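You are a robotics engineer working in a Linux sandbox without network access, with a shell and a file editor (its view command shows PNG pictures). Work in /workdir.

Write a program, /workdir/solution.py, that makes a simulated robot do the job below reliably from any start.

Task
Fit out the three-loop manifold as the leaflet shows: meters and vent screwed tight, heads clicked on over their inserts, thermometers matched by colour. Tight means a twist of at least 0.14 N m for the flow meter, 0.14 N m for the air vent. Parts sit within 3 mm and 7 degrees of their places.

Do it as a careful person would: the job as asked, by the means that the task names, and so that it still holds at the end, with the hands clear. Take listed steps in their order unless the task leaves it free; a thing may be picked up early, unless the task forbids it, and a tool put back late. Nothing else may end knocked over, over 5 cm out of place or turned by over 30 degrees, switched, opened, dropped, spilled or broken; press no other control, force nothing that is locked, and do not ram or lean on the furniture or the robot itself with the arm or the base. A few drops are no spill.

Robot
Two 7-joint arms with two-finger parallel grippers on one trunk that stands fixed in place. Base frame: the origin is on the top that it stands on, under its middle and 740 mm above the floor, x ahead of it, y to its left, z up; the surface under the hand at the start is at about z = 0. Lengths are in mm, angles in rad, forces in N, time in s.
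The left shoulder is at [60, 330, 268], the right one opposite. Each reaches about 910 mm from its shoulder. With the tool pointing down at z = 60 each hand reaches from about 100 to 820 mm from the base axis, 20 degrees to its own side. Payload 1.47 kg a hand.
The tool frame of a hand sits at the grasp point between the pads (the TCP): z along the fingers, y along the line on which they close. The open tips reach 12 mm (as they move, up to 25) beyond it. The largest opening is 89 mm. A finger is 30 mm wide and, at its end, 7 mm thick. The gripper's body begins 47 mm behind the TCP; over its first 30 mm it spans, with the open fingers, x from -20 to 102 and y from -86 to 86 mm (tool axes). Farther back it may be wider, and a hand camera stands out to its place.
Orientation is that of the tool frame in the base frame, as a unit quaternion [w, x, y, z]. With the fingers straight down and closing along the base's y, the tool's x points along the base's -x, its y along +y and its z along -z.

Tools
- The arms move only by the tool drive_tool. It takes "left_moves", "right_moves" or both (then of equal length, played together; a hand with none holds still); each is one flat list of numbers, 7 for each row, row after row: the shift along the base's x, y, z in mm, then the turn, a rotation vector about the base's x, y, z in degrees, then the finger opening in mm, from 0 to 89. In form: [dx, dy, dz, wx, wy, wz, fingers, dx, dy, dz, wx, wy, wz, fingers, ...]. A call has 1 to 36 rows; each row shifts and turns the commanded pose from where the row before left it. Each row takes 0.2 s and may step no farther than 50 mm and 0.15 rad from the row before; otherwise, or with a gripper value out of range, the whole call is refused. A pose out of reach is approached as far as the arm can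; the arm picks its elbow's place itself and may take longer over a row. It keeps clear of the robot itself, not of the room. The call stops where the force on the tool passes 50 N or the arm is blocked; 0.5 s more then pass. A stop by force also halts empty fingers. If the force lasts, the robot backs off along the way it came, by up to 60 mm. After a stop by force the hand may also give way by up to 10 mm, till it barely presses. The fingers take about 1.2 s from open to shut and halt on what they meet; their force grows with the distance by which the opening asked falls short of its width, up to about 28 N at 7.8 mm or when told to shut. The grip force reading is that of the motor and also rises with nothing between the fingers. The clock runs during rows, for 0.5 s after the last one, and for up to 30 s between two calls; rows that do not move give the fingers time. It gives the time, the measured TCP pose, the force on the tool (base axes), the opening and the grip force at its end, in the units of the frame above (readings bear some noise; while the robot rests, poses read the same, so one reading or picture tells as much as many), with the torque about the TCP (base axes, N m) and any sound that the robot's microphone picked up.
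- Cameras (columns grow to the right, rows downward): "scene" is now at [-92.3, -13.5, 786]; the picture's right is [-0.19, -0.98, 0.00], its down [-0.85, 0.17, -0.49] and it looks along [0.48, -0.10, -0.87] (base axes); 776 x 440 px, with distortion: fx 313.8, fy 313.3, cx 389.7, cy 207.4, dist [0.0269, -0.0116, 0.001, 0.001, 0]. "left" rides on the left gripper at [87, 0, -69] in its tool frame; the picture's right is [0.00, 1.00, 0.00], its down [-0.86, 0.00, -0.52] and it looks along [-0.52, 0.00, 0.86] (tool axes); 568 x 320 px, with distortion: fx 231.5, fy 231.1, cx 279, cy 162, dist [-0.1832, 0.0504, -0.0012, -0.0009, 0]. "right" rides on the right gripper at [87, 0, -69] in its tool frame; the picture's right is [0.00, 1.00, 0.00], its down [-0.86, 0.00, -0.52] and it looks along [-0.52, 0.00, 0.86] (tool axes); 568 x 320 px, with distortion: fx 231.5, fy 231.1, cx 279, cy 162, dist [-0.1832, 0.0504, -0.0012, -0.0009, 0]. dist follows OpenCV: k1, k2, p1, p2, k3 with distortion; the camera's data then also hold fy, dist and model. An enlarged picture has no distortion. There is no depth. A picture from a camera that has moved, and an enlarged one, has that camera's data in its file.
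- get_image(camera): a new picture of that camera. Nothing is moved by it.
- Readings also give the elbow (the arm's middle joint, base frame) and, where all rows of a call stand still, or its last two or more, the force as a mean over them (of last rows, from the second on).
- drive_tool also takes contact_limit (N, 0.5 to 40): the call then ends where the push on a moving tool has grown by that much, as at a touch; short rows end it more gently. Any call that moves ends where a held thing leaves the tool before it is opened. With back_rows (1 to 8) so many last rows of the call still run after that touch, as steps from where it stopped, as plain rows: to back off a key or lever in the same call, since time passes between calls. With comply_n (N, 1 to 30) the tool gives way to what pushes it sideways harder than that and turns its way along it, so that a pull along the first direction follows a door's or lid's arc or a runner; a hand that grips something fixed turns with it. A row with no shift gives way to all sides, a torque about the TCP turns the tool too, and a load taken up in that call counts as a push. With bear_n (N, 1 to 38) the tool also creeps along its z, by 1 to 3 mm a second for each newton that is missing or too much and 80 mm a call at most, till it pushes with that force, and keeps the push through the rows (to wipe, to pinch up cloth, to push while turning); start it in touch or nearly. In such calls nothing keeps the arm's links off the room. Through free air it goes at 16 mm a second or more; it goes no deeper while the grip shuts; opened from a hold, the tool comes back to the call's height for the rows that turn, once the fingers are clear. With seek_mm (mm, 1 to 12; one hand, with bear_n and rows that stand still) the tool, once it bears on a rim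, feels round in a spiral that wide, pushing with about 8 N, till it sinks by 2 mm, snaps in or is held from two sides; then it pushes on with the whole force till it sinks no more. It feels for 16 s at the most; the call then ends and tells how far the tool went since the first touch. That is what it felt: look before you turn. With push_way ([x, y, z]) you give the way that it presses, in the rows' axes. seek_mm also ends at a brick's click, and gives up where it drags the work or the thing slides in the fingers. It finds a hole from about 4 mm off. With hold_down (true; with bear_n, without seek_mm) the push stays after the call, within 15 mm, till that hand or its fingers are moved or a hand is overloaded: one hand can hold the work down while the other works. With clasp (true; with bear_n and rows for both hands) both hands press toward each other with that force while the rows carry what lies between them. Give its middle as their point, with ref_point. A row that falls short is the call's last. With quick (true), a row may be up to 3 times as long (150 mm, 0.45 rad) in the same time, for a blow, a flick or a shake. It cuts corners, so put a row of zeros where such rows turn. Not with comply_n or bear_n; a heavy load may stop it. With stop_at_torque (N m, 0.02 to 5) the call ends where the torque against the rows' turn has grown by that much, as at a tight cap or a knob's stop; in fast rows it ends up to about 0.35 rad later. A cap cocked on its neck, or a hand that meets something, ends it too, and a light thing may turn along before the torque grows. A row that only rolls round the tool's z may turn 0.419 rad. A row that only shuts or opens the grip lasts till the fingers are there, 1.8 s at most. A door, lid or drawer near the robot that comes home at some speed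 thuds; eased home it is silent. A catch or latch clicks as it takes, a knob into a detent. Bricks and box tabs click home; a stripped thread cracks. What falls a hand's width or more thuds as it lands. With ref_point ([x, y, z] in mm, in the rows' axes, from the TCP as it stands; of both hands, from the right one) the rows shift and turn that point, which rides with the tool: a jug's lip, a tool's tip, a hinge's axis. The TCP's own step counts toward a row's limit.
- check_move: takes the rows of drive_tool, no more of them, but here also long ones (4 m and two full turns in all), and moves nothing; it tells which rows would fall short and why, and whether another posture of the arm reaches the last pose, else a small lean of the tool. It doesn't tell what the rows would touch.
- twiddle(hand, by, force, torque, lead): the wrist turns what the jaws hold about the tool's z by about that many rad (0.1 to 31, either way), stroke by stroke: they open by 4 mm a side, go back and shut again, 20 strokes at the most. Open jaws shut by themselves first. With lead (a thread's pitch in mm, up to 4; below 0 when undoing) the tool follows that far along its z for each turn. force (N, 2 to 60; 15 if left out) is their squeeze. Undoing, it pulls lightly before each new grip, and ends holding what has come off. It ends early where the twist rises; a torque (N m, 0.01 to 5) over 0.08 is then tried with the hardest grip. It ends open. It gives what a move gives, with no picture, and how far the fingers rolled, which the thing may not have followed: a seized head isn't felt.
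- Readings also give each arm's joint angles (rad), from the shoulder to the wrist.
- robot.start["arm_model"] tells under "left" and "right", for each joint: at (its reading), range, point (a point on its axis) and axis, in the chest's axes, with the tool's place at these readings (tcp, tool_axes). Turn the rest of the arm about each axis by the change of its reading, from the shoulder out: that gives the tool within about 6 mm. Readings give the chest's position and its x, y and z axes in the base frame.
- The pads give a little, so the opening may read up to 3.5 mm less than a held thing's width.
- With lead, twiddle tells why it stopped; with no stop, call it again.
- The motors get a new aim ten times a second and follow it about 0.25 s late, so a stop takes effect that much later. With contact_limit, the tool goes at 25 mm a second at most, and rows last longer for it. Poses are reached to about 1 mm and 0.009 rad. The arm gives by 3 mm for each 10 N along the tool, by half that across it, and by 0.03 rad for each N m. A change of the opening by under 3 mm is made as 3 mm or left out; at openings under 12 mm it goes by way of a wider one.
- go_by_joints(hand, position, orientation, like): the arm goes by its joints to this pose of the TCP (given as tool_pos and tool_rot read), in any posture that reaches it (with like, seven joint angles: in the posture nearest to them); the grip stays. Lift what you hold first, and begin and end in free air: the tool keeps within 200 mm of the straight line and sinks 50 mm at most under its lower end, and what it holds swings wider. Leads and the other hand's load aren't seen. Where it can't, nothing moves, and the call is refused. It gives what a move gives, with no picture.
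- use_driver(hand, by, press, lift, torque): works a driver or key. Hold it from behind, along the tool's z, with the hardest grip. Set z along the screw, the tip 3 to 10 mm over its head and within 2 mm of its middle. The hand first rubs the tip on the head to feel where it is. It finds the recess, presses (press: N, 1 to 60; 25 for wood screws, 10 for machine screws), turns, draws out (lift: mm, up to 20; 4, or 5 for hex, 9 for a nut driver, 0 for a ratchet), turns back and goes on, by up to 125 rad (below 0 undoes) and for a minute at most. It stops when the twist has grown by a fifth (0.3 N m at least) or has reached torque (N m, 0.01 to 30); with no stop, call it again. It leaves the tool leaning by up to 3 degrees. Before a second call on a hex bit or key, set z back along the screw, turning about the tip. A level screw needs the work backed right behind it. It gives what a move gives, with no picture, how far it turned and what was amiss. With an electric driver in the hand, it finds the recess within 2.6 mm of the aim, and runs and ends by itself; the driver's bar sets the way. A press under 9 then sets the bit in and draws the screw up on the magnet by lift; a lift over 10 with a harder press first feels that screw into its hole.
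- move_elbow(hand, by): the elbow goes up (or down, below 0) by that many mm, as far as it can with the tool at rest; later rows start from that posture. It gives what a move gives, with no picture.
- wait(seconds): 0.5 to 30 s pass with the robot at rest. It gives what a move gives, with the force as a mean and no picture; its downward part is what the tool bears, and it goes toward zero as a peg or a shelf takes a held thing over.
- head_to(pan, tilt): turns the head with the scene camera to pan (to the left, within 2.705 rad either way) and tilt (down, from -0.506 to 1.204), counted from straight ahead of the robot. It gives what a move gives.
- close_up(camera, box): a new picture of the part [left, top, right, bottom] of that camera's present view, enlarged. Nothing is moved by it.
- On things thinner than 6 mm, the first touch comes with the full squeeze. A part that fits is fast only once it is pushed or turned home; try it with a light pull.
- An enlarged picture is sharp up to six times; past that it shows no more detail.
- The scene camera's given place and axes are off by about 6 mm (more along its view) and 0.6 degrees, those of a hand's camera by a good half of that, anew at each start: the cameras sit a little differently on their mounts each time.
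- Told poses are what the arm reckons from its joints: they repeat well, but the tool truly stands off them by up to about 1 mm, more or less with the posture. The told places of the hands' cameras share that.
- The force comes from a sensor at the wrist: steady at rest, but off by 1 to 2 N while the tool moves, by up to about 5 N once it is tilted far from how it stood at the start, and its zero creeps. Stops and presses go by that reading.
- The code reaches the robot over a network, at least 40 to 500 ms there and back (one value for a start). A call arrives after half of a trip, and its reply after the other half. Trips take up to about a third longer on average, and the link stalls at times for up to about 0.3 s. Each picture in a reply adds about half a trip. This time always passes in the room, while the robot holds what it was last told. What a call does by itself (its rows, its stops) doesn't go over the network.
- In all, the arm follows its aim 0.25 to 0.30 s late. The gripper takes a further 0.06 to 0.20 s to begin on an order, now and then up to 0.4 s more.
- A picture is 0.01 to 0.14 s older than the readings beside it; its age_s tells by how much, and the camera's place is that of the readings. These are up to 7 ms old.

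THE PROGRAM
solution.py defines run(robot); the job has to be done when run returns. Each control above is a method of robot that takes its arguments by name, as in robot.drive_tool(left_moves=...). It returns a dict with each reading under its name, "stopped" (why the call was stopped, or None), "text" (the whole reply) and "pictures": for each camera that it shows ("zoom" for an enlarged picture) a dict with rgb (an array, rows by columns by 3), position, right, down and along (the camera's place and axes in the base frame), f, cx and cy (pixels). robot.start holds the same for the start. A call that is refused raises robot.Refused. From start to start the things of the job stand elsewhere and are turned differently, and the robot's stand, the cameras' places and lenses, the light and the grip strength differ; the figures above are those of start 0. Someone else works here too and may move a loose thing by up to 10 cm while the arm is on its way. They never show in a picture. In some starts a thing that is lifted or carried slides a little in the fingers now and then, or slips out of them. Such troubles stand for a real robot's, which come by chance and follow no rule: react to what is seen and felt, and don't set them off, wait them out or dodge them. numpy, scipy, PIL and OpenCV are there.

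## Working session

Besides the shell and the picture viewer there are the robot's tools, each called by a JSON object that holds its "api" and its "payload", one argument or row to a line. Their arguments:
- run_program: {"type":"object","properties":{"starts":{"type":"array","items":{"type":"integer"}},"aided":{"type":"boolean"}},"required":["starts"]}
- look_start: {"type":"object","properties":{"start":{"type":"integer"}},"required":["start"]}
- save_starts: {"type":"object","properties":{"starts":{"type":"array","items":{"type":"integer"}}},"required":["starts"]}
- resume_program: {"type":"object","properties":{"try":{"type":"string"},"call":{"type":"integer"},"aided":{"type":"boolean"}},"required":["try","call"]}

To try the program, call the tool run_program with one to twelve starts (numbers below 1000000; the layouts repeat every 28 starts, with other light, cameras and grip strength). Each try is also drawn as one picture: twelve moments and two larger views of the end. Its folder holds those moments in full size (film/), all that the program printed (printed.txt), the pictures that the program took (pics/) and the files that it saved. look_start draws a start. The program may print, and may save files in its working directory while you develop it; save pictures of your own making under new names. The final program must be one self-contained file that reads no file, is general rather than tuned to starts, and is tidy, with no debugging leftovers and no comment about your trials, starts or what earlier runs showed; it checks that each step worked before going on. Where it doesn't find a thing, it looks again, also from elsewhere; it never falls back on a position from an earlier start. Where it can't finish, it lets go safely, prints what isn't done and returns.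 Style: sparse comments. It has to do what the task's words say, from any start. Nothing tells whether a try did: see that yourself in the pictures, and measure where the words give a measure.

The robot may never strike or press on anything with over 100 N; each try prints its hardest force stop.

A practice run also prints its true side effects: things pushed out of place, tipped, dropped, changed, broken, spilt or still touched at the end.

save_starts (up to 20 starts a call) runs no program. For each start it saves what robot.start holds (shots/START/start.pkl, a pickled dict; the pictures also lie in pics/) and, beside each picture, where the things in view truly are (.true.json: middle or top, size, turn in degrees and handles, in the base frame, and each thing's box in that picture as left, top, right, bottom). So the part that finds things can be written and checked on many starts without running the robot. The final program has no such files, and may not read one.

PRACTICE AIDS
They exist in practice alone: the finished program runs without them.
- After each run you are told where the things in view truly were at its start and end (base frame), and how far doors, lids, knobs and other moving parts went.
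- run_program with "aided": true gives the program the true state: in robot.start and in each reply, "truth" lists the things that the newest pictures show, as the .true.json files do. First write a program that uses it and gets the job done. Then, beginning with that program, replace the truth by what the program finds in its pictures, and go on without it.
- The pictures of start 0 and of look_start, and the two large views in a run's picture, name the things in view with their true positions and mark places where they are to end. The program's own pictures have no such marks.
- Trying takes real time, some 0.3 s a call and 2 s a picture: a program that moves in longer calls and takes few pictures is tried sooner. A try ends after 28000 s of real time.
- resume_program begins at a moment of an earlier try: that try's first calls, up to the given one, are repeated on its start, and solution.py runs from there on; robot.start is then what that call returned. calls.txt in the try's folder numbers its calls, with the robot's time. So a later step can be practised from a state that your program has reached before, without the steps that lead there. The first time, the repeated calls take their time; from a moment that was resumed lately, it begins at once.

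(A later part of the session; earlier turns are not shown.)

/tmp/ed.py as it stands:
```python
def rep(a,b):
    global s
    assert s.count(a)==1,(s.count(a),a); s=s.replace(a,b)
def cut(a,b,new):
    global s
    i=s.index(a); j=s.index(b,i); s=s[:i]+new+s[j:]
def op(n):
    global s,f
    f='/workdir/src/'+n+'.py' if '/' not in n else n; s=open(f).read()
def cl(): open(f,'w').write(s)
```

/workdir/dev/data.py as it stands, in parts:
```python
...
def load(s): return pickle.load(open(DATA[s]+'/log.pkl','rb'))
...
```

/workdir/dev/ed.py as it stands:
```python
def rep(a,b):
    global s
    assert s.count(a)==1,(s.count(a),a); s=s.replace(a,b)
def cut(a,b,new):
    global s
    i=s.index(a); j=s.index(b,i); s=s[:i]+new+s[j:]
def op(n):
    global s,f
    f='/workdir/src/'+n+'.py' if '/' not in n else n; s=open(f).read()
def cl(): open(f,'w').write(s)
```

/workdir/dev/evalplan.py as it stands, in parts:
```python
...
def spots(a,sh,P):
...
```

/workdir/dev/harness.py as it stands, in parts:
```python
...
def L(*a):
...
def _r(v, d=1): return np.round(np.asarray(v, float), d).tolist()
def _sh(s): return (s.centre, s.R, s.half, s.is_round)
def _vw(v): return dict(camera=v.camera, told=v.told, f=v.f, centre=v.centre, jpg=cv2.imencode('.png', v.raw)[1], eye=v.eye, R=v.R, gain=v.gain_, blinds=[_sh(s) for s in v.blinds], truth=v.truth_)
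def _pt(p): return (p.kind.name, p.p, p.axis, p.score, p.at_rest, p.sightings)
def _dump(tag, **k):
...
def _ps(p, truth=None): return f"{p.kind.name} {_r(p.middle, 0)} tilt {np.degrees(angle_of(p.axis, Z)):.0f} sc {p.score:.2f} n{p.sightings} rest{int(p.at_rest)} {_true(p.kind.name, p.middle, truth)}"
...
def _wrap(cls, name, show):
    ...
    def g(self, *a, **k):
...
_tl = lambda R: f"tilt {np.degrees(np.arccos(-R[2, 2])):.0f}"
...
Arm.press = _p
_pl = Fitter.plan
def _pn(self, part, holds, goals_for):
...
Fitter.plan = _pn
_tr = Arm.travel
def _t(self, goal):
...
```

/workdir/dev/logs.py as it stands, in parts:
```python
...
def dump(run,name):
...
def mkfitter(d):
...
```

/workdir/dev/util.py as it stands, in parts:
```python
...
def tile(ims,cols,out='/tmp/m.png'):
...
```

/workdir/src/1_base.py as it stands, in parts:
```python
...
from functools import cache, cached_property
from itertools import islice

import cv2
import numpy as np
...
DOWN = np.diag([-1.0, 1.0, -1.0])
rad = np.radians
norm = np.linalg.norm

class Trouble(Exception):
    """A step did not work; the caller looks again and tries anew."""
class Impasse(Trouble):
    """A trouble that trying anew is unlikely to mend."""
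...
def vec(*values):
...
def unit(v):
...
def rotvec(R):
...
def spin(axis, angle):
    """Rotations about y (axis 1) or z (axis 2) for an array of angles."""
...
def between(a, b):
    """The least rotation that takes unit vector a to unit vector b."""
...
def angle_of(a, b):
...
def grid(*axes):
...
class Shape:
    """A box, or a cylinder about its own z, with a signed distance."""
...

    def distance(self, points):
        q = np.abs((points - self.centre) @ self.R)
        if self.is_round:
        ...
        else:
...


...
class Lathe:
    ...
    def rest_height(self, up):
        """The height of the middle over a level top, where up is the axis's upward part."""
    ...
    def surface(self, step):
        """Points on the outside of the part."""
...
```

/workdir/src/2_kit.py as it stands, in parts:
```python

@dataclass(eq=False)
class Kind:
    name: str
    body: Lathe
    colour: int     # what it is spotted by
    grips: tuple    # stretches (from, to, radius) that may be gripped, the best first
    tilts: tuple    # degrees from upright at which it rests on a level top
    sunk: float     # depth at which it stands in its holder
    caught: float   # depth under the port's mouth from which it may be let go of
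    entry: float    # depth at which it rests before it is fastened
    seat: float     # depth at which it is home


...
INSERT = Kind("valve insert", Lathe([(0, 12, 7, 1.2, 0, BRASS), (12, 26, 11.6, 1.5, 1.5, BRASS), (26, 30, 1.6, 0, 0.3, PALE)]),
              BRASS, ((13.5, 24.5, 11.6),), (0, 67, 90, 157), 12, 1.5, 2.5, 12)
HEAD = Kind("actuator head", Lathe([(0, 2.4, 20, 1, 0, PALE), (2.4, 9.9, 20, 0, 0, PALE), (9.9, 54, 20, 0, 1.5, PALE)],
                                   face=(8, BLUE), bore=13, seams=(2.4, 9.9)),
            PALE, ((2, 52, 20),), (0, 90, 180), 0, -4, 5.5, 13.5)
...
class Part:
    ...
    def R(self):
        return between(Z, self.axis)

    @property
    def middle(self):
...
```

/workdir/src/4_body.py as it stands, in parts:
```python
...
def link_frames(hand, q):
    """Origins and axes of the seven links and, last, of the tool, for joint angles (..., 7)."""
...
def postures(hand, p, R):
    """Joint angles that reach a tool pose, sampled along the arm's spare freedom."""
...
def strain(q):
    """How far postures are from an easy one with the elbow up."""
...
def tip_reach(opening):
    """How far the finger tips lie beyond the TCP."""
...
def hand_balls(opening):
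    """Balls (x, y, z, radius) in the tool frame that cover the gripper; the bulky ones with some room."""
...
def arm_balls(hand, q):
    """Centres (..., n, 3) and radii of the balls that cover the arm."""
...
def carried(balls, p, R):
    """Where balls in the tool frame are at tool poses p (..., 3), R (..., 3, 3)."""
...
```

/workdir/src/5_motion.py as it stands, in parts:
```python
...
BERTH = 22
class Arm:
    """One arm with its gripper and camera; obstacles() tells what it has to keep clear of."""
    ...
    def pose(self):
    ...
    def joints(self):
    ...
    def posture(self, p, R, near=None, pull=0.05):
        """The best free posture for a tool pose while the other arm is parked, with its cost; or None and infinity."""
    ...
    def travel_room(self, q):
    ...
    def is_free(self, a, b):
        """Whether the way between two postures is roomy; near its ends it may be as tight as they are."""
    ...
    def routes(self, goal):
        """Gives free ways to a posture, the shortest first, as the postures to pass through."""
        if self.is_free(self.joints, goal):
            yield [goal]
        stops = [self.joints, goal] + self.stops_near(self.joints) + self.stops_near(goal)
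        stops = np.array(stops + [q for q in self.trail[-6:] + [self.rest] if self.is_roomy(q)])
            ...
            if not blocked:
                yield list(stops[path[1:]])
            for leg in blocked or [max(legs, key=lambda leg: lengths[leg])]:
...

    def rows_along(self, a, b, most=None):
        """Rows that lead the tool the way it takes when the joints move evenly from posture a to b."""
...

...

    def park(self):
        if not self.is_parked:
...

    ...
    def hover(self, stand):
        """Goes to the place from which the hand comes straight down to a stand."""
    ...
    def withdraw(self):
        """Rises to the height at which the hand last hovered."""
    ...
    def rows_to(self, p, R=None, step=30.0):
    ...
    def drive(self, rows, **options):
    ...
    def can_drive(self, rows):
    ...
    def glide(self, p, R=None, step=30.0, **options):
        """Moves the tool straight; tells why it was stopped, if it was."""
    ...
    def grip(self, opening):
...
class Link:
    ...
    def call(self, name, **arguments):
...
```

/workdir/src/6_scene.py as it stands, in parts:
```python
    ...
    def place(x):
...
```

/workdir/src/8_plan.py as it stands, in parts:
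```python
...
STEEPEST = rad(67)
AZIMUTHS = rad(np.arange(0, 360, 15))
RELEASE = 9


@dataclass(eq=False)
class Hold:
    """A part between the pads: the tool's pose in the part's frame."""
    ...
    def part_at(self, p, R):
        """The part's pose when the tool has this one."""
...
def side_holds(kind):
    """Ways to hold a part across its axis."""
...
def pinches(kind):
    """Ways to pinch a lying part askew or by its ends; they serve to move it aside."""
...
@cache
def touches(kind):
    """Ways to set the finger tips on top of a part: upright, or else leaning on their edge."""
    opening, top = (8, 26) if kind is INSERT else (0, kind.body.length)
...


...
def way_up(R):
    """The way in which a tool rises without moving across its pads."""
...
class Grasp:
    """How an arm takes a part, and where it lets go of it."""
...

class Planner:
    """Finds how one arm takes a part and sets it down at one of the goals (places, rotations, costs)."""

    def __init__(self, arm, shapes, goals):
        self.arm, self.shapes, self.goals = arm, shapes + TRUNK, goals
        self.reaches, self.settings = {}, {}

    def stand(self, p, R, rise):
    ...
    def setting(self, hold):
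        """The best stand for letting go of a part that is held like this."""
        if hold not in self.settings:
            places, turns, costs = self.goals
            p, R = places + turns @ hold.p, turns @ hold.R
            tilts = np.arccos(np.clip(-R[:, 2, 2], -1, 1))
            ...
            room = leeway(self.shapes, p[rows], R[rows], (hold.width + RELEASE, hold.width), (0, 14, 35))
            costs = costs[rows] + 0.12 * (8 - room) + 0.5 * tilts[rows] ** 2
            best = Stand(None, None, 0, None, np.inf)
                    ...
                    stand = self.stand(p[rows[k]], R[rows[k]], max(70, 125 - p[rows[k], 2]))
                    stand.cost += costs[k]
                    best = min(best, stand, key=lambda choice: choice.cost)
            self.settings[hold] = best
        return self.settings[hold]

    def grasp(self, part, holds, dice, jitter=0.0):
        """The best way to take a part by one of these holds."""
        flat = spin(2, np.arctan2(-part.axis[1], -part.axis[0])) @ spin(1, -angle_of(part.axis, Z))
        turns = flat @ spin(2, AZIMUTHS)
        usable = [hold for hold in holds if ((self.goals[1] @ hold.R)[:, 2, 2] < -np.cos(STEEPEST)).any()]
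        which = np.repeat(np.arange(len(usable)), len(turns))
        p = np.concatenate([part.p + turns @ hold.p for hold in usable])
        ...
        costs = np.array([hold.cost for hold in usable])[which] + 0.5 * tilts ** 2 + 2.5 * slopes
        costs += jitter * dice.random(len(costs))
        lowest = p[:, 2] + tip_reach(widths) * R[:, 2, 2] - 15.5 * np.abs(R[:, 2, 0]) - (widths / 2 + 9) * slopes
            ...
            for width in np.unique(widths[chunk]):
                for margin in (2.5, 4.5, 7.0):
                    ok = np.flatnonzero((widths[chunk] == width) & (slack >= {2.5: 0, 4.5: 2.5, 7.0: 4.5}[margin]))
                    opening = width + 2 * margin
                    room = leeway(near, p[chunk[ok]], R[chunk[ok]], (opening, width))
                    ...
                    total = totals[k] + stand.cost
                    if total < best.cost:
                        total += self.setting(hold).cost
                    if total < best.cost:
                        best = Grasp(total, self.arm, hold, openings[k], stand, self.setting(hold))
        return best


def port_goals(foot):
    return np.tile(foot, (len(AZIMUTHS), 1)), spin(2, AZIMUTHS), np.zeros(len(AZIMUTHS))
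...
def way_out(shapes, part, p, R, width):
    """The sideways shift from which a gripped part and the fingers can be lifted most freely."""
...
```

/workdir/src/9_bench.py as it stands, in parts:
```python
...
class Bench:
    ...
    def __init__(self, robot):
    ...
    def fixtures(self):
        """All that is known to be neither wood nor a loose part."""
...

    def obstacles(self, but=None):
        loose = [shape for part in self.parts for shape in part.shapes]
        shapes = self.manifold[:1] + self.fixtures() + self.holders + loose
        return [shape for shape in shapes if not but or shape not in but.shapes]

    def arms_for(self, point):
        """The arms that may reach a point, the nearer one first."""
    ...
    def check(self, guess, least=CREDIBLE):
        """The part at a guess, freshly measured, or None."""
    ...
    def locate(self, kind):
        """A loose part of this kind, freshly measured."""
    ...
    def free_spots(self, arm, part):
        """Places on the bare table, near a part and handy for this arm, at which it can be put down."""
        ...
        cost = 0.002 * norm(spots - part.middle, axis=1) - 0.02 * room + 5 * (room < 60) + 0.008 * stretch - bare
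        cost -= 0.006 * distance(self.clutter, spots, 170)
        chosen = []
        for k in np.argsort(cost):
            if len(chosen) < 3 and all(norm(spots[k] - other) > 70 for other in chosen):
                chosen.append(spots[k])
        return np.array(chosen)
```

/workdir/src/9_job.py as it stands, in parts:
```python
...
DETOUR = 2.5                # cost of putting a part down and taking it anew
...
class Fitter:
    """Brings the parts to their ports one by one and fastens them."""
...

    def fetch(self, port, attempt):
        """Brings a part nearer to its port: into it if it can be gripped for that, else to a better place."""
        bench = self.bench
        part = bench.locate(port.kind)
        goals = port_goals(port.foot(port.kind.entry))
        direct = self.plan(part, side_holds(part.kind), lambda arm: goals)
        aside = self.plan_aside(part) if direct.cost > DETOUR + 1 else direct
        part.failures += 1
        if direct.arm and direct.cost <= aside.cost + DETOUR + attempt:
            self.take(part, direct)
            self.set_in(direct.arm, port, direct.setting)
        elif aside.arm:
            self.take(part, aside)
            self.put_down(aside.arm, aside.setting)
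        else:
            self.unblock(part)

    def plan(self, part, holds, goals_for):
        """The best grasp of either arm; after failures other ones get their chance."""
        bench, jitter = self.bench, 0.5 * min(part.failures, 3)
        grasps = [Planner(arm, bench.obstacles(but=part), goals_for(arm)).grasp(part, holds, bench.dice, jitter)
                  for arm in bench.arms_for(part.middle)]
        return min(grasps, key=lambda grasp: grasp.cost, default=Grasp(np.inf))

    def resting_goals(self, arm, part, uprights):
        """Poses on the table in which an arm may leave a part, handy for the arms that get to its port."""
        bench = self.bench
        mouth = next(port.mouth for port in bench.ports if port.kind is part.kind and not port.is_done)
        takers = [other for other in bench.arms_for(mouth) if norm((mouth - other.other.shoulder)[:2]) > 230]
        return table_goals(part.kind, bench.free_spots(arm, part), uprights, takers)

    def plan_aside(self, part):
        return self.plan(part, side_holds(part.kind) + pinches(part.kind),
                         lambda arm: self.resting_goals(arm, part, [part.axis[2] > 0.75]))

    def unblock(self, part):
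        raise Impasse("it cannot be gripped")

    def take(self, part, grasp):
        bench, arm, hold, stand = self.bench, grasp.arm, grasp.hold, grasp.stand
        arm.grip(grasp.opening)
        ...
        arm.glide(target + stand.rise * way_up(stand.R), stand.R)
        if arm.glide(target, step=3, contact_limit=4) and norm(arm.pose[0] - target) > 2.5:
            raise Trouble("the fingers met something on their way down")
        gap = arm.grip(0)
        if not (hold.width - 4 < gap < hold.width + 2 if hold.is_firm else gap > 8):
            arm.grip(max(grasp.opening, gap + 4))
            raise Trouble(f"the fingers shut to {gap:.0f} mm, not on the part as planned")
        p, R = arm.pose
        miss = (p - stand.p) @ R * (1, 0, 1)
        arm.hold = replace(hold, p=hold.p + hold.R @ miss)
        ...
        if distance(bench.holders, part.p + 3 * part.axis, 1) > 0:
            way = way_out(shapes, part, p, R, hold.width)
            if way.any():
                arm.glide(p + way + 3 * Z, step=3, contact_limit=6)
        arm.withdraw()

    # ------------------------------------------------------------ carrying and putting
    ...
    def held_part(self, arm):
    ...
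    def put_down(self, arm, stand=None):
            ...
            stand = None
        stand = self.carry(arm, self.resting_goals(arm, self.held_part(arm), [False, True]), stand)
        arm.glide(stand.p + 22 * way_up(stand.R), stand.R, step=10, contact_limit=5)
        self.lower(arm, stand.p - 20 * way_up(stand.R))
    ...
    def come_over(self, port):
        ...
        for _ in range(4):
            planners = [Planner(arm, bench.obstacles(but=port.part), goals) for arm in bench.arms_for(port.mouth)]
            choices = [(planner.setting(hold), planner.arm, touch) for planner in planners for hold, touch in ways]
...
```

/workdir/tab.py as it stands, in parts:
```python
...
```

```bash
cd /workdir && cp -r src /tmp/src_backup4 && cat > /tmp/e.py <<'EOF'
exec(open('/workdir/dev/ed.py').read())
op('5_motion')
cut('    def rows_along(self', '    def park(self):', '''    def rows_along(self, q, most=999):
        """Rows that lead the tool the way it takes through these close-set postures."""
        p, R = link_frames(self.hand, q)[7]
        turns = Rotation.from_matrix(R)
        steps = np.maximum(norm(np.diff(p, axis=0), axis=1) / 42, (turns[1:] * turns[:-1].inv()).magnitude() / 0.125)
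        way = np.concatenate([[0], np.cumsum(steps + 1e-9)])
        count = min(int(way[-1]) + 1, most)
        marks = np.interp(np.linspace(0, way[-1], count + 1), way, np.arange(len(way))).round().astype(int)
        twists = (turns[marks[1:]] * turns[marks[:-1]].inv()).as_rotvec(degrees=True)
        return np.hstack([np.diff(p[marks], axis=0), twists, np.full((count, 1), self.opening)]).ravel().tolist()

    def can_follow(self, route):
        legs = zip(route, route[1:])
        return self.can_drive([value for leg in legs
                               for value in self.rows_along(np.linspace(*leg, 400), 36 // (len(route) - 1))])

    def is_near(self, q):
        """Whether all links are about where this posture has them."""
        return norm(np.diff(arm_balls(self.hand, [self.joints, q])[0], axis=0), axis=-1).max() < 60

    def swing(self, q):
        """Goes to a posture close by, by the joints."""
        p, R = link_frames(self.hand, q)[7]
        x, y, z, w = Rotation.from_matrix(R).as_quat().tolist()
        with suppress(Trouble):
            self.link.call("go_by_joints", hand=self.hand, position=p.tolist(), orientation=[w, x, y, z],
                           like=q.tolist())
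        return self.is_near(q)

    def raise_elbow(self):
        with suppress(Trouble):
            self.link.call("move_elbow", hand=self.hand, by=300)

    def follow(self, a, b):
        """Leads the tool from where one posture has it to the next; tells whether the arm is in that posture."""
        rows = self.rows_along(np.vstack([self.joints, np.linspace(a, b, 400)]))
        for k in range(0, len(rows), 36 * 7):
            stopped = self.drive(rows[k:k + 36 * 7])["stopped"]
            if stopped:
                raise Trouble(f"the {self.hand} arm did not get there: {stopped}")
        p, R = link_frames(self.hand, b)[7]
        if norm(self.pose[0] - p) > 8 or norm(rotvec(self.pose[1] @ R.T)) > 0.04:
            raise Trouble(f"the {self.hand} arm fell short")
        if np.abs(self.joints - b).max() > 0.25 and self.is_free(self.joints, b):
            self.swing(b)
        return self.is_near(b)

    def take_route(self, route):
        """Tells whether the tool got to the end of a route; it breaks off where the arm strays from it."""
        marks = [q for a, b in zip(route, route[1:]) for q in np.linspace(a, b, int(abs(b[0] - a[0]) / 1.4) + 2)[1:]]
        for a, b in zip(route[:1] + marks, marks):
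            self.trail.append(a)
            if not self.follow(a, b):
                return b is marks[-1] and self.travel_room(self.joints[None])[0] > self.travel_room(b[None])[0] - 8
        return True

    def step_through(self, route):
        """Takes a route joint by joint, in short steps; tells whether the arm kept to it."""
        return all(self.swing(q) for a, b in zip(route, route[1:])
                   for q in np.linspace(a, b, int(np.abs(b - a).max() / 0.4) + 2)[1:])

    def travel(self, goal):
        """Goes to a posture by a route that is free and that the arm can follow."""
        self.withdraw()
        for attempt in range(4):
            routes = []
            for route in islice(self.routes(goal), 3):
                routes.append(route)
                if self.can_follow(route):
                    if self.take_route(route):
                        return
                    break
            else:
                if strain(goal) > 1.0 or attempt > 1:
                    break
                if attempt and routes and self.step_through(routes[0]):
                    return
                self.raise_elbow()
        raise Trouble(f"the {self.hand} arm has no free way")

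''')
rep('''        if self.is_free(self.joints, goal):
            yield [goal]
''','''        if self.is_free(self.joints, goal):
            yield [self.joints, goal]
''')
rep("yield list(stops[path[1:]])","yield list(stops[path])")
cl()
EOF
python3 /tmp/e.py && grep -n "rows_along" src/*.py dev/harness.py
```

```text
src/5_motion.py:122:    def rows_along(self, q, most=999):
src/5_motion.py:136:                               for value in self.rows_along(np.linspace(*leg, 400), 36 // (len(route) - 1))])
src/5_motion.py:157:        rows = self.rows_along(np.vstack([self.joints, np.linspace(a, b, 400)]))
```

```bash
cd /workdir && cat > /tmp/e.py <<'EOF'
exec(open('/workdir/dev/ed.py').read())
op('5_motion')
cut('    def is_near(self, q):', '    def raise_elbow', '''    def has_tool_at(self, q):
        p, R = link_frames(self.hand, q)[7]
        return norm(self.pose[0] - p) < 8 and norm(rotvec(self.pose[1] @ R.T)) < 0.04

    def is_in(self, q):
        """Whether the tool and all links are about where this posture has them."""
        here, there = arm_balls(self.hand, [self.joints, q])[0]
        return self.has_tool_at(q) and norm(here - there, axis=1).max() < 60

    def swing(self, q):
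        """Goes to a posture close by, by the joints."""
        p, R = link_frames(self.hand, q)[7]
        x, y, z, w = Rotation.from_matrix(R).as_quat().tolist()
        with suppress(Trouble):
            self.link.call("go_by_joints", hand=self.hand, position=p.tolist(), orientation=[w, x, y, z],
                           like=q.tolist())
        return self.is_in(q)

''')
cut('''        p, R = link_frames(self.hand, b)[7]
        if norm(self.pose[0] - p) > 8 or''', '    def take_route', '''        if self.has_tool_at(b) and np.abs(self.joints - b).max() > 0.25 and self.is_free(self.joints, b):
            self.swing(b)
        return self.is_in(b)

''')
rep('''                return b is marks[-1] and self.travel_room(self.joints[None])[0] > self.travel_room(b[None])[0] - 8
''','''                room, planned = self.travel_room(np.array([self.joints, b]))
                return b is marks[-1] and self.has_tool_at(b) and room > min(planned - 3, BERTH / 2)
''')
cl()
op('9_job')
rep('''        if arm.glide(target, step=3, contact_limit=4) and norm(arm.pose[0] - target) > 2.5:
            raise Trouble("the fingers met something on their way down")
        gap = arm.grip(0)
        if not (hold.width - 4 < gap < hold.width + 2 if hold.is_firm else gap > 8):
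            arm.grip(max(grasp.opening, gap + 4))
''','''        if arm.glide(target, step=3, contact_limit=4) and norm(arm.pose[0] - target) > 2.5:
            arm.missed.append(stand)
            raise Trouble("the fingers met something on their way down")
        gap = arm.grip(0)
        if not (hold.width - 4 < gap < hold.width + 2 if hold.is_firm else gap > 8):
            arm.missed += [stand] * (gap > 2.5)
            arm.grip(max(grasp.opening, gap + 4))
''')
cl()
EOF
python3 /tmp/e.py; grep -n -E 'PLAN|TAKE|PUT_DOWN|LET_GO' runs/031_start15/log.txt | grep -A200 insert | cut -c1-250 | sed -n 8,34p
```

```text
376:1330.7 #470 TAKE valve insert [165.0, 489.0, 12.0] tilt 90 sc 0.46 n2 rest1 err [-0.4, -0.0, -0.4] Ttilt 90 arm left cost 1.9 w 23.2 firm True open 37.2 at [158.8, 484.0, 33.1] tilt 15 set [369.7, 419.5, 33.1] tilt 15
385:1357.4 #480 PUT_DOWN 
391:1372.7 #487 LET_GO foot [385.5, 434.3, 11.5]
402:1387.4 #496 PLAN valve insert 488 cost inf 0.1s plan_496_35
403:1387.4 #496 PLAN valve insert 1324 cost 1.0 0.6s 
404:1387.4 #496 TAKE valve insert [373.0, 426.0, 12.0] tilt 90 sc 0.49 n2 rest1 err [-0.2, -0.5, 0.6] Ttilt 90 arm left cost 1.0 w 23.2 firm True open 37.2 at [370.0, 423.7, 31.5] tilt 0 set [372.2, 422.0, 31.5] tilt 0
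413:1408.7 #505 PUT_DOWN 
419:1420.0 #511 LET_GO foot [385.8, 435.9, 11.6]
430:1434.0 #520 PLAN valve insert 488 cost inf 0.0s plan_520_39
431:1434.0 #520 PLAN valve insert 1324 cost 0.9 0.6s 
432:1434.0 #520 TAKE valve insert [374.0, 425.0, 12.0] tilt 90 sc 0.53 n2 rest1 err [-0.5, -0.6, 0.5] Ttilt 90 arm left cost 0.9 w 23.2 firm True open 37.2 at [371.6, 422.5, 31.4] tilt 0 set [372.2, 422.0, 31.5] tilt 0
441:1454.9 #529 PUT_DOWN 
447:1466.1 #535 LET_GO foot [386.0, 435.6, 11.9]
458:1480.3 #544 PLAN valve insert 488 cost inf 0.0s plan_544_43
459:1480.3 #544 PLAN valve insert 1324 cost 1.0 0.6s 
460:1480.3 #544 TAKE valve insert [375.0, 426.0, 12.0] tilt 90 sc 0.49 n2 rest1 err [-0.8, -0.4, 0.6] Ttilt 90 arm left cost 1.0 w 23.2 firm True open 37.2 at [372.4, 422.7, 31.5] tilt 0 set [372.2, 422.0, 31.5] tilt 0
469:1502.1 #553 PUT_DOWN 
475:1513.3 #559 LET_GO foot [386.3, 435.9, 11.3]
486:1527.3 #568 PLAN valve insert 488 cost inf 0.0s plan_568_47
487:1527.3 #568 PLAN valve insert 1324 cost 1.0 0.5s 
488:1527.3 #568 TAKE valve insert [376.0, 425.0, 12.0] tilt 90 sc 0.53 n2 rest1 err [-0.1, -0.7, 0.6] Ttilt 90 arm left cost 1.0 w 23.2 firm True open 37.2 at [373.1, 422.5, 31.5] tilt 0 set [372.2, 422.0, 31.5] tilt 0
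497:1547.6 #577 PUT_DOWN 
503:1558.8 #583 LET_GO foot [385.9, 435.8, 11.6]
514:1573.5 #592 PLAN valve insert 488 cost inf 0.0s plan_592_51
515:1573.5 #592 PLAN valve insert 1324 cost 0.9 0.4s 
516:1573.5 #592 TAKE valve insert [375.0, 425.0, 12.0] tilt 90 sc 0.51 n2 rest1 err [-0.9, -0.7, 0.6] Ttilt 90 arm left cost 0.9 w 23.2 firm True open 37.2 at [372.2, 422.5, 31.5] tilt 0 set [372.2, 422.0, 31.5] tilt 0
525:1594.3 #601 PUT_DOWN 
```

```bash
cd /workdir && cat > /tmp/v.py <<'EOF'
exec(open('/workdir/dev/logs.py').read())
import re
for d in sorted(glob.glob('/workdir/runs/031_start*'))+sorted(glob.glob('/workdir/runs/025_start*')):
    fs=sorted(glob.glob(d+'/dump/plan*'))
    if not fs: continue
    D=pickle.load(open(fs[-1],'rb'))
    if 'overview' not in D: continue
    T=[t for t in D['overview']['truth'] if 'leaflet' in t['name']]
    s=Shape(*D['clutter'][2])
    print(d[-10:], s.centre.round(), np.degrees(rotvec(s.R)[2]).round(1), T and (T[0]['centre'],T[0].get('turn'),T[0].get('size')), T and (s.centre-T[0]['centre'])[:2].round())
print(T)
EOF
python3 /tmp/v.py; grep -n -i leaflet runs/031_start16/*.txt | head
```

```text
31_start12 [603. 103.   2.] 1.3 [] []
31_start13 [ 588. -169.    2.] 4.7 [] []
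31_start14 [572. -64.   2.] 0.0 [] []
31_start15 [604. 217.   2.] 12.0 [] []
31_start16 [532. 175.   2.] 2.1 [] []
31_start17 [544.  23.   2.] 2.1 [] []
31_start18 [582. -95.   2.] 2.1 [] []
31_start19 [ 507. -137.    2.] -3.9 [] []
31_start20 [ 502. -227.    2.] -4.7 [] []
31_start24 [549. 196.   2.] -8.1 [] []
025_start2 [586. 249.   2.] -6.0 [] []
25_start21 [600. -41.   2.] 15.0 [] []
25_start23 [610. 177.   2.] 8.1 [] []
025_start3 [ 502. -149.    2.] 3.9 [] []
025_start4 [550. -97.   2.] -10.7 [] []
025_start5 [ 502. -105.    2.] 9.0 [] []
025_start6 [ 535. -200.    2.] -18.9 [] []
025_start7 [ 540. -206.    2.] -14.1 [] []
025_start8 [632. -80.   2.] -4.3 [] []
025_start9 [ 609. -206.    2.] -3.9 [] []
[]
```

```bash
cd /workdir && for s in 12 13 14 15 16 17 18 19 20 24 2 21 23 3 4 5 6 7 8 9; do echo -n "$s "; python3 tab.py $s | grep leaflet; done; python3 - <<'EOF'
import json,glob
f=glob.glob('/workdir/shots/16/pics/*scene*.true.json')+glob.glob('/workdir/shots/16/*scene*.true.json'); T=json.load(open(f[0]))
T=T if isinstance(T,list) else T.get('things',T)
print([t for t in T if 'leaflet' in t['name']])
EOF
ls runs/031_start16 runs/031_start16/film | head -30
```

```text
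12     manifold leaflet [605, 99, 133] -88 0 
13     manifold leaflet [593, -174, 133] -87 0 
14     manifold leaflet [564, -73, 133] -90 0 
15     manifold leaflet [601, 212, 133] -77 0 
16     manifold leaflet [523, 167, 133] -87 0 
17     manifold leaflet [541, 17, 133] -89 0 
18     manifold leaflet [580, -103, 133] -88 0 
19     manifold leaflet [505, -143, 133] -94 0 
20     manifold leaflet [497, -228, 133] -95 0 
24 2     manifold leaflet [586, 254, 133] -96 0 
21     manifold leaflet [595, -47, 133] -75 0 
23     manifold leaflet [606, 173, 133] -81 0 
3     manifold leaflet [500, -147, 133] -86 0 
4     manifold leaflet [543, -95, 133] -101 0 
5     manifold leaflet [498, -109, 133] -81 0 
6     manifold leaflet [530, -205, 133] -109 0 
7     manifold leaflet [536, -211, 133] -104 0 
8     manifold leaflet [626, -84, 133] -94 0 
9     manifold leaflet [600, -202, 133] -93 0 
[{'name': 'manifold leaflet', 'centre': [523.0, 167.0, 133.0], 'size': [420.0, 193.0, 265.0], 'yaw': -87.0, 'tilt': 0, 'foot_top_z': [0.0, 265.0], 'box': [326, -27, 532, 148]}]
runs/031_start16:
calls.txt
dump
film
film.png
log.txt
pics
printed.txt
solution.py

runs/031_start16/film:
00_0s.png
01_40s.png
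02_62s.png
03_104s.png
04_150s.png
05_262s.png
06_342s.png
07_548s.png
08_866s.png
09_1129s.png
10_1253s.png
11_1379s.png
```

```bash
cd /workdir && cat > /tmp/e.py <<'EOF'
exec(open('/workdir/dev/ed.py').read())
op('1_base')
rep('''    def distance(self, points):
        q = np.abs''','''    def shrunk(self, by):
        return Shape(self.centre, self.R, np.maximum(self.half - by, 0.5), self.is_round)

    def distance(self, points):
        q = np.abs''')
cl()
op('8_plan')
rep('''RELEASE = 9
''','''RELEASE = 9
MARGINS = (1.3, 2.5, 4.5, 7.0)      # choices for the play of each finger on its way down
''')
rep('''@cache
def touches(kind):''','''@cache
def straddles(kind):
    """Ways to set the finger tips astride a lying part; they serve to slide it."""
    found = []
    z0, z1, r = kind.grips[0]
    for lean, flip, anchor in grid(rad([-50, -35, -20, 0, 20, 35, 50]), (0, np.pi), np.linspace(z0, z1, 5)[1:4]):
        R = spin(1, np.pi / 2 + lean) @ DOWN @ spin(2, flip)
        edge = vec(-15 * np.sign(R[0, 0].round(3)), 0, tip_reach(1.2 * r))
        found.append(Hold(kind, vec(0.8 * r, 0, anchor) - R @ edge, R, 1.2 * r, abs(lean), is_firm=False))
    return found


@cache
def touches(kind):''')
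rep('''class Planner:
    """Finds how one arm takes a part and sets it down at one of the goals (places, rotations, costs)."""
''','''@dataclass
class Goals:
    """Poses in which a part may be left; onward(place, axis) tells how awkward it then is to go on."""
    places: np.ndarray
    turns: np.ndarray
    costs: np.ndarray
    onward: Callable = None


class Planner:
    """Finds how one arm takes a part and sets it down at one of the goals."""
''')
rep('''            places, turns, costs = self.goals
''','''            places, turns, onward = self.goals.places, self.goals.turns, self.goals.onward
''')
rep("costs = costs[rows] + 0.12","costs = self.goals.costs[rows] + 0.12")
rep('''                    stand.cost += costs[k]
''','''                    stand.cost += costs[k]
                    if onward and stand.cost < best.cost:
                        stand.cost += onward(places[rows[k]], turns[rows[k], :, 2])
''')
rep('''    def grasp(self, part, holds, dice, jitter=0.0):
        """The best way to take a part by one of these holds."""
        flat = spin(2, np.arctan2(-part.axis[1], -part.axis[0])) @ spin(1, -angle_of(part.axis, Z))
        turns = flat @ spin(2, AZIMUTHS)
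        usable = [hold for hold in holds if ((self.goals[1] @ hold.R)[:, 2, 2] < -np.cos(STEEPEST)).any()]
''','''    def grasp(self, part, holds):
        """The best way to take a part by one of these holds; after failures other ways get their chance."""
        turns = part.R @ spin(2, AZIMUTHS)
        usable = [hold for hold in holds if ((self.goals.turns @ hold.R)[:, 2, 2] < -np.cos(STEEPEST)).any()]
        if not usable:
            return Grasp(np.inf)
''')
rep("costs += jitter * dice.random(len(costs))","costs += 0.5 * min(part.failures, 3) * DICE.random(len(costs))")
rep('''                for margin in (2.5, 4.5, 7.0):
                    ok = np.flatnonzero((widths[chunk] == width) & (slack >= {2.5: 0, 4.5: 2.5, 7.0: 4.5}[margin]))
''','''                for lesser, margin in zip((0,) + MARGINS, MARGINS):
                    ok = np.flatnonzero((widths[chunk] == width) & (slack >= lesser))
''')
cut('def port_goals(foot):','@@@','') if False else None
i=s.index('def port_goals(foot):')
s=s[:i]+'''def best_grasp(planners, part, holds):
    return min((planner.grasp(part, holds) for planner in planners), key=lambda way: way.cost, default=Grasp(np.inf))


def awkwardness(planners, kind, holds):
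    """Gives the function that tells how hard it is for the planners to take a part from a pose."""
    @cache
    def cost(*pose):
        return np.clip(best_grasp(planners, Part(kind, vec(*pose[:3]), unit(vec(*pose[3:]))), holds).cost - 3, 0, 8)

    return lambda place, axis: cost(*place.round(1), *axis.round(3))


def port_goals(foot):
    return Goals(np.tile(foot, (len(AZIMUTHS), 1)), spin(2, AZIMUTHS), np.zeros(len(AZIMUTHS)))


def table_goals(part, spots, onward):
    """Poses in which a part lies or stands at these spots."""
    body = part.kind.body
    rank, azimuth, upright = grid(np.arange(len(spots)), AZIMUTHS[::3], (0, 1)).T
    turns = spin(2, azimuth) @ spin(1, (upright - 1) * np.pi / 2)
    axes = turns[:, :, 2]
    middles = spots[rank.astype(int)] * (1, 1, 0) + body.rest_height(axes[:, 2])[:, None] * Z
    wobble = {HEAD: 0.5, INSERT: 1.5}.get(part.kind, 5)
    return Goals(middles - axes * body.length / 2, turns, 0.15 * rank + wobble * upright, onward)


def slid(points, pivot, slides):
    """Where points (n, 3) come to by slides (m, 3): shifts along x and y, and a turn about the pivot."""
    return carried(points - pivot, pivot + slides * (1, 1, 0), spin(2, slides[:, 2]))


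def ways_out(shapes, part, hand, wanted):
    """Slides that give a part and the hand's balls the wanted room for being lifted, the best first, with costs."""
    skin = part.p + part.kind.body.surface(7.0) @ part.R.T
    balls = np.vstack([np.pad(skin, ((0, 0), (0, 1))), hand])
    near = [shape for shape in shapes if shape.distance(part.middle[None])[0] < 130]

    def lack(slides, rise, wanted):
        room = distance(near, slid(balls[:, :3], part.middle, slides) + rise * Z, 14) - balls[:, 3]
        return np.maximum(wanted - room.min(1), 0)

    def blockage(slides):
        return np.mean([lack(slides, rise, wanted) for rise in (14, 24, 36, 50, 64)], 0)

    slides = np.zeros((1, 3))
    if blockage(slides)[0] > 0.3:
        slides = grid(np.arange(-36, 37, 4), np.arange(-36, 37, 4), rad(np.arange(-60, 61, 15)))
        least = lack(0 * slides[:1], 3, 0.5) + 1
        for share in (1, 0.5, 0.25, 0.75):
            slides = slides[lack(share * slides, 3, 0.5) < least]
    costs = blockage(slides) + 0.02 * norm(slides[:, :2], axis=1) + 0.5 * np.abs(slides[:, 2])
    order = np.argsort(costs)
    return slides[order], costs[order]


def slide_goals(shapes, part, onward):
    """Poses with more room round them to which a part can be slid."""
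    slides, costs = ways_out(shapes, part, np.zeros((0, 4)), 12)
    chosen = []
    for k, slide in enumerate(slides * (1, 1, 25)):
        if len(chosen) < 16 and all(norm(slide - other) > 9 for other in [0, *slides[chosen] * (1, 1, 25)]):
            chosen.append(k)
    places = slid(part.p[None], part.middle, slides[chosen])[:, 0]
    return Goals(places, spin(2, slides[chosen, 2]) @ part.R, 0.3 * costs[chosen], onward)
'''
cl()
op('2_kit')
rep('''        return between(Z, self.axis)
''','''        """Its axes; if it lies, their x points up."""
        return spin(2, np.arctan2(-self.axis[1], -self.axis[0])) @ spin(1, -angle_of(self.axis, Z))
''')
cl()
op('1_base')
rep("from itertools import islice\n","from itertools import islice\nfrom typing import Callable\n")
rep("rad = np.radians\n","DICE = np.random.default_rng(0)\nrad = np.radians\n")
cl()
EOF
python3 /tmp/e.py; grep -n "dice" src/*.py dev/harness.py dev/eval*.py | cut -c1-170; grep -n "part\.R\|\.R\b" src/7_find.py | head
```

```text
src/5_motion.py:110:            before, path = dijkstra(lengths, indices=0, return_predecessors=True)[1], [1]
src/7_find.py:68:def guess_poses(kind, colour, witnesses, view, uv, size, supports, dice):
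src/7_find.py:81:    guesses[..., :2] = uv + scale * dice.normal(0, 1, (count, 260, 2)) * dice.uniform(1, 0.22 * size, (count, 260, 1))
src/7_find.py:82:    guesses[..., 2] = dice.uniform(0, 2 * np.pi, (count, 260))
src/7_find.py:84:    guesses[-1, :, 3:] = np.stack([dice.normal(np.pi / 2, 0.25, 260), dice.uniform(0, 25, 260)], 1)
src/7_find.py:95:        guesses[:, 2:] += scatter * freedom * dice.normal(0, 1, guesses[:, 2:].shape)
src/7_find.py:131:def identify(colour, witnesses, view, uv, size, blinds, supports, dice):
src/7_find.py:135:               for guess in guess_poses(kind, colour, witnesses, view, uv, size, supports, dice)]
src/7_find.py:155:def find_parts(views, known, supports, dice, near=None):
src/7_find.py:172:            part = identify(colour, present, view, uv, size, blinds, supports, dice)
src/9_bench.py:30:        self.dice = np.random.default_rng(0)
src/9_bench.py:54:            bearings = np.arange(-180, 180, 45) + self.dice.uniform(0, 45)
src/9_bench.py:147:        found = find_parts(views, self.fixtures() + TRUNK, self.holders + self.manifold[:1], self.dice, near)
src/9_bench.py:182:        slants = (0, 20, 35) if self.dice.random() < 0.5 else (20, 35, 0)
src/9_job.py:107:        grasps = [Planner(arm, bench.obstacles(but=part), goals_for(arm)).grasp(part, holds, bench.dice, jitter)
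dev/harness.py:43:def find_parts(views, known, supports, dice, near=None):
dev/harness.py:44:    t0 = _tm.process_time(); out = _fp(views, known, supports, dice, near); truth = [t for v in views for t in v.truth_]
dev/evalfind.py:2:dice=np.random.default_rng(0)
dev/evalfind.py:22:        P=find_parts(G,known,sup,dice,None if sys.argv[1]=='survey' else (c,110)); flag=False
dev/evalplan.py:2:L=pickle.load(open('dev/labels.pkl','rb')); dice=np.random.default_rng(0)
dev/evalplan.py:28:                if norm(a.shoulder-P.middle)<800: pl=Planner(a,sh,port_goals(m-kind.entry*Z)); g=pl.grasp(P,side_holds(kind),dice); opts.append((g[0],'
dev/evalplan.py:31:                    if norm(a.shoulder-P.middle)<800: pl=Planner(a,sh,table_goals(kind,spots(a,sh,P),P.axis[2]>.75,a.shoulder)); g=pl.grasp(P,side_hold
15:        points = shape.centre + (corners * (shape.half + margin)) @ shape.R.T
17:        points = points[(points - view.eye) @ view.R[:, 2] > 15]
58:        frames = np.stack([side, np.cross(axes, side), axes], 1) @ view.R
59:        centres = (middles - view.eye) @ view.R
197:    start = 0.0 if before is None else rotvec(before.R)[2]
```

```bash
cd /workdir && sed -i 's/, supports, dice/, supports/; s/dice\./DICE./g' src/7_find.py && sed -i '/self.dice = /d; s/self\.dice\./DICE./; s/, self\.dice, near/, near/' src/9_bench.py && sed -i 's/supports, dice, near/supports, near/g' dev/harness.py && sed -i 's/sup,dice,/sup,/' dev/evalfind.py && cat > /tmp/e.py <<'EOF'
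exec(open('/workdir/dev/ed.py').read())
op('9_bench')
rep('''    def obstacles(self, but=None):
        loose = [shape for part in self.parts for shape in part.shapes]
        shapes = self.manifold[:1] + self.fixtures() + self.holders + loose
        return [shape for shape in shapes if not but or shape not in but.shapes]
''','''    def obstacles(self, *but):
        loose = [shape for part in self.parts for shape in part.shapes]
        shapes = self.manifold[:1] + self.fixtures() + self.holders + loose
        return [shape for shape in shapes if not any(shape in part.shapes for part in but)]

    def cores(self, but):
        """The obstacles without the berth that is given to those that yield to a touch."""
        gives = {shape: 4 for part in self.parts for shape in part.shapes}
        gives |= dict.fromkeys(self.holders, 1.5) | dict.fromkeys(self.clutter, 11)
        return [shape.shrunk(gives.get(shape, 0)) for shape in self.obstacles(but)]
''')
s=s.replace('obstacles(but=part)','obstacles(part)')
rep('''        cost -= 0.006 * distance(self.clutter, spots, 170)
''','''        cost += 0.3 * DICE.random(len(spots)) - 0.006 * distance(self.clutter, spots, 170)
''')
rep('''            if len(chosen) < 3 and all(norm(spots[k] - other) > 70 for other in chosen):
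''','''            if len(chosen) < (6 if room[k] > 60 else 2) and all(norm(spots[k] - other) > 90 for other in chosen):
''')
cl()
op('9_job')
s=s.replace('obstacles(but=part)','obstacles(part)').replace('obstacles(but=port.part)','obstacles(port.part)')
cut('    def fetch(self, port, attempt):','    def take(self','''    def fetch(self, port, attempt):
        """Brings a part nearer to its port: into it if it can be gripped for that, else to a better place."""
        part = self.bench.locate(port.kind)
        shapes = self.bench.obstacles(part)
        direct = best_grasp(self.port_planners(part, shapes), part, side_holds(part.kind))
        aside = self.plan_aside(part, shapes) if direct.cost > DETOUR + 1 else direct
        part.failures += 1
        if direct.arm and direct.cost <= aside.cost + DETOUR + attempt:
            self.take(part, direct)
            self.set_in(direct.arm, port, direct.setting)
        elif aside.arm:
            self.move_aside(part, aside)
        else:
            self.unblock(part)

    def port_planners(self, part, shapes):
        port = next(port for port in self.bench.ports if port.kind is part.kind and not port.is_done)
        return [Planner(arm, shapes, port_goals(port.foot(port.kind.entry))) for arm in self.bench.arms_for(port.mouth)]

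    def table_planners(self, part, shapes, arms):
        """Planners for leaving a part on the table, so that it is easy to take from there to its port."""
        onward = awkwardness(self.port_planners(part, self.bench.obstacles(part)), part.kind, side_holds(part.kind))
        return [Planner(arm, shapes, table_goals(part, self.bench.free_spots(arm, part), onward)) for arm in arms]

    def plan_aside(self, part, shapes):
        return best_grasp(self.table_planners(part, shapes, self.bench.arms_for(part.middle)), part,
                          side_holds(part.kind) + pinches(part.kind))

    def plan_slide(self, part):
        """The best way to slide a part to where it is easy to grip."""
        shapes, arms = self.bench.obstacles(part), self.bench.arms_for(part.middle)
        takers = [Planner(arm, shapes) for arm in arms]
        goals = slide_goals(shapes, part, awkwardness(takers, part.kind, side_holds(part.kind) + pinches(part.kind)))
        return best_grasp([Planner(arm, self.bench.cores(part), goals) for arm in arms], part, straddles(part.kind))

    def unblock(self, part):
        """Frees a part that is hemmed in: clears a neighbour away, takes it with little play, or slides it out."""
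        bench = self.bench
        for other in bench.parts:
            if other is not part and norm(other.middle - part.middle) < 110 and bench.is_wanted(other.kind):
                if self.plan_aside(other, bench.obstacles(other)).arm and (other := bench.check(other)):
                    grasp = self.plan_aside(other, bench.obstacles(other))
                    return self.move_aside(other, grasp) if grasp.arm else None
        tight, slide = self.plan_aside(part, bench.cores(part)), self.plan_slide(part)
        if tight.cost < slide.cost:
            self.move_aside(part, tight)
        elif slide.arm:
            self.slide(part, slide)
        else:
            raise Impasse("it cannot be gripped")

    def move_aside(self, part, grasp):
        self.take(part, grasp)
        self.put_down(grasp.arm, grasp.setting)

    def slide(self, part, grasp):
        """Sets the finger tips astride a part and slides it."""
        arm, stand = grasp.arm, grasp.stand
        arm.grip(grasp.hold.width)
        arm.hover(stand)
        arm.missed.append(stand)
        arm.glide(stand.p + 12 * way_up(stand.R), stand.R, step=5, contact_limit=4)
        if arm.glide(stand.p - 6 * way_up(stand.R), step=1.2, contact_limit=3) and norm(arm.pose[0] - stand.p) < 5:
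            foot, axes = grasp.hold.part_at(grasp.setting.p, grasp.setting.R)
            shift, twist = (foot - part.p) * (1, 1, 0), between(unit(part.axis * (1, 1, 0)), unit(axes[:, 2] * (1, 1, 0)))
            p, R = arm.pose
            arm.glide(part.p + shift + twist @ (p - part.p) - Z, twist @ R, step=3, contact_limit=10)
            self.bench.parts.remove(part)
            self.bench.parts.append(replace(part, p=part.p + shift, axis=twist @ part.axis))
        arm.withdraw()

''')
rep('''            way = way_out(shapes, part, p, R, hold.width)
            if way.any():
                arm.glide(p + way + 3 * Z, step=3, contact_limit=6)
        arm.withdraw()
''','''            self.ease_out(arm, part, shapes)
        arm.withdraw()

    def ease_out(self, arm, part, shapes):
        """Slides a gripped part out from under what overhangs it."""
        p, R = arm.pose
        fingers = hand_balls(arm.gap)[::2]
        slides, _ = ways_out(shapes, part, np.hstack([carried(fingers, p, R), fingers[:, 3:]]), 1.5)
        for slide in slides[:6]:
            pose = slid(p[None], part.middle, slide[None])[0, 0] + 3 * Z, spin(2, slide[2]) @ R
            if not slide.any() or arm.can_drive(arm.rows_to(*pose)):
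                return slide.any() and arm.glide(*pose, step=3, contact_limit=8)
''')
rep('''        stand = self.carry(arm, self.resting_goals(arm, self.held_part(arm), [False, True]), stand)
''','''        planner, = self.table_planners(self.held_part(arm), self.bench.obstacles(), [arm])
        stand = self.carry(arm, planner.goals, stand)
''')
cl()
op('8_plan')
rep('''    def __init__(self, arm, shapes, goals):
''','''    def __init__(self, arm, shapes, goals=None):
''')
rep('''"""Finds how one arm takes a part and sets it down at one of the goals."""''','''"""Finds how one arm takes a part and, if there are goals, sets it down at one of them."""''')
rep('''        usable = [hold for hold in holds if ((self.goals.turns @ hold.R)[:, 2, 2] < -np.cos(STEEPEST)).any()]
        if not usable:
''','''        usable = [hold for hold in holds
                  if not self.goals or ((self.goals.turns @ hold.R)[:, 2, 2] < -np.cos(STEEPEST)).any()]
        if not usable or norm(part.middle - self.arm.shoulder) > 820:
''')
rep('''                    if total < best.cost:
                        total += self.setting(hold).cost
                    if total < best.cost:
                        best = Grasp(total, self.arm, hold, openings[k], stand, self.setting(hold))
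''','''                    setting = self.setting(hold) if self.goals and total < best.cost else None
                    total += setting.cost if setting else 0
                    if total < best.cost:
                        best = Grasp(total, self.arm, hold, openings[k], stand, setting)
''')
cl()
op('9_bench')
rep('''    def arms_for(self, point):''','''    def is_wanted(self, kind):
        return any(port.kind is kind and not port.is_done for port in self.ports)

    def arms_for(self, point):''')
cl()
op('/workdir/dev/harness.py')
cut('_pl = Fitter.plan','_tr = Arm.travel','''_bg = best_grasp
def best_grasp(planners, part, holds):
    import sys
    who = sys._getframe(1).f_code.co_name
    if who == 'cost': return _bg(planners, part, holds)
    t0 = _tm.process_time(); g = _bg(planners, part, holds); b = _S['bench']
    L('PLAN', who, part.kind.name, len(holds), f'cost {g.cost:.1f} {_tm.process_time() - t0:.1f}s', _dump('plan', part=_pt(part), parts=[_pt(p) for p in b.parts], ports=[(p.kind.name, p.mouth, p.part and _pt(p.part), p.is_done) for p in b.ports], manifold=[_sh(s) for s in b.manifold], clutter=[_sh(s) for s in b.clutter], holders=[_sh(s) for s in b.holders], overview=_vw(b.overview), span=b.span, state={k: v for k, v in b.link.state.items() if k.startswith(('left_', 'right_'))}) if g.cost > 4 else '')
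    return g
_fo0 = Fitter.fit_out
def _fo1(self): _S['bench'] = self.bench; _fo0(self)
Fitter.fit_out = _fo1
_wrap(Fitter, 'slide', lambda s, part, g: f"{_ps(part)} arm {g.arm.hand} cost {g.cost:.1f} at {_r(g.stand.p)} {_tl(g.stand.R)} set {_r(g.setting.p)}")
_wrap(Arm, 'step_through', lambda s, r: _r(r, 2))
_wrap(Arm, 'raise_elbow', lambda s: _r(s.joints, 2))
_fw = Arm.follow
def _f(self, a, b):
    ok = _fw(self, a, b)
    if not ok: L('    STRAY', self.hand[0], _r(b, 2), _r(self.joints, 2), _r(self.pose[0] - link_frames(self.hand, b)[7][0]), _r(rotvec(self.pose[1] @ link_frames(self.hand, b)[7][1].T), 3))
    return ok
Arm.follow = _f
''')
cl()
EOF
python3 /tmp/e.py; cat > dev/evalstuck.py <<'EOF'
exec(open('/workdir/dev/logs.py').read())
import time
from multiprocessing import Pool
def D(g): return f"{g.cost:.1f}"+(f"[{g.arm.hand[0]} w{g.hold.width:.0f} o{g.opening-g.hold.width:.1f} t{np.degrees(np.arccos(-g.stand.R[2,2])):.0f} ->{(g.setting.p-g.stand.p).round()} t{np.degrees(np.arccos(-g.setting.R[2,2])):.0f}]" if g.arm else '')
def judge(f,p,full=False):
    b=f.bench; out=[]; sh=b.obstacles(p)
    def T(name,fn):
        t=time.process_time(); g=fn(); out.append(f"{name} {D(g)} {time.process_time()-t:.0f}s"); return g
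    d=T('direct',lambda:best_grasp(f.port_planners(p,sh),p,side_holds(p.kind)))
    if d.cost<3.5: return out
    a=T('aside',lambda:f.plan_aside(p,sh))
    if full or not (a.arm or d.arm):
        T('tight',lambda:f.plan_aside(p,b.cores(p))); T('slide',lambda:f.plan_slide(p))
    return out
def one(c):
    f,p=mkfitter(dump(*c)); return c,p.kind.name,p.middle.round(),judge(f,p,True)
if __name__=='__main__':
  with Pool(2) as P:
    for r in P.imap(one,(('025_start8','plan_151_10'),('025_start9','plan_265_22'),('025_start9','plan_302_25'),('031_start16','plan_531_45'),('025_start2','plan_151_7'),('031_start16','plan_471_31'),('031_start15','plan_496_35'))): print(*r[:3],'\n   '+'\n   '.join(r[3]),flush=True)
EOF
python3 dev/evalstuck.py
```

```text
('025_start8', 'plan_151_10') flow meter [ 212. -410.   13.] 
   direct inf 0s
   aside inf 0s
   tight inf 0s
   slide 1.5[r w17 o9.0 t25 ->[24.  8.  0.] t25] 2s
('025_start9', 'plan_265_22') air vent [ 287. -273.   28.] 
   direct inf 1s
   aside 3.2[l w52 o9.0 t1 ->[-188.  152.  -12.] t0] 10s
   tight 3.3[r w52 o9.0 t1 ->[-195.  355.  -12.] t0] 9s
   slide inf 1s
('025_start9', 'plan_302_25') air vent [ 290. -244.   28.] 
   direct inf 1s
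   aside inf 3s
   tight inf 3s
   slide inf 1s
('031_start16', 'plan_531_45') valve insert [449. 397.  12.] 
   direct inf 0s
   aside inf 0s
   tight 2.9[l w26 o9.0 t27 ->[-345.  251.    3.] t0] 1s
   slide 1.2[l w14 o14.0 t27 ->[-4. 17.  1.] t23] 0s
('025_start2', 'plan_151_7') flow meter [  61. -229.   14.] 
   direct inf 0s
   aside 4.4[r w28 o9.0 t34 ->[ 77. 218.   1.] t30] 2s
   tight 4.1[r w28 o9.0 t34 ->[ 77. 193.   1.] t30] 4s
   slide inf 0s
('031_start16', 'plan_471_31') valve insert [403. 265.  12.] 
   direct inf 0s
   aside 4.6[r w32 o9.0 t15 ->[-312. -165.   -1.] t0] 2s
   tight 4.6[r w32 o9.0 t15 ->[-312. -140.   -1.] t0] 1s
   slide inf 0s
('031_start15', 'plan_496_35') valve insert [373. 426.  12.] 
   direct 5.3[l w23 o9.0 t28 ->[-128. -329.   73.] t62] 0s
   aside 1.5[l w23 o14.0 t0 ->[-23. -21.  -0.] t0] 2s
   tight 1.1[l w23 o14.0 t0 ->[ 2.  4. -0.] t0] 1s
   slide inf 0s
```

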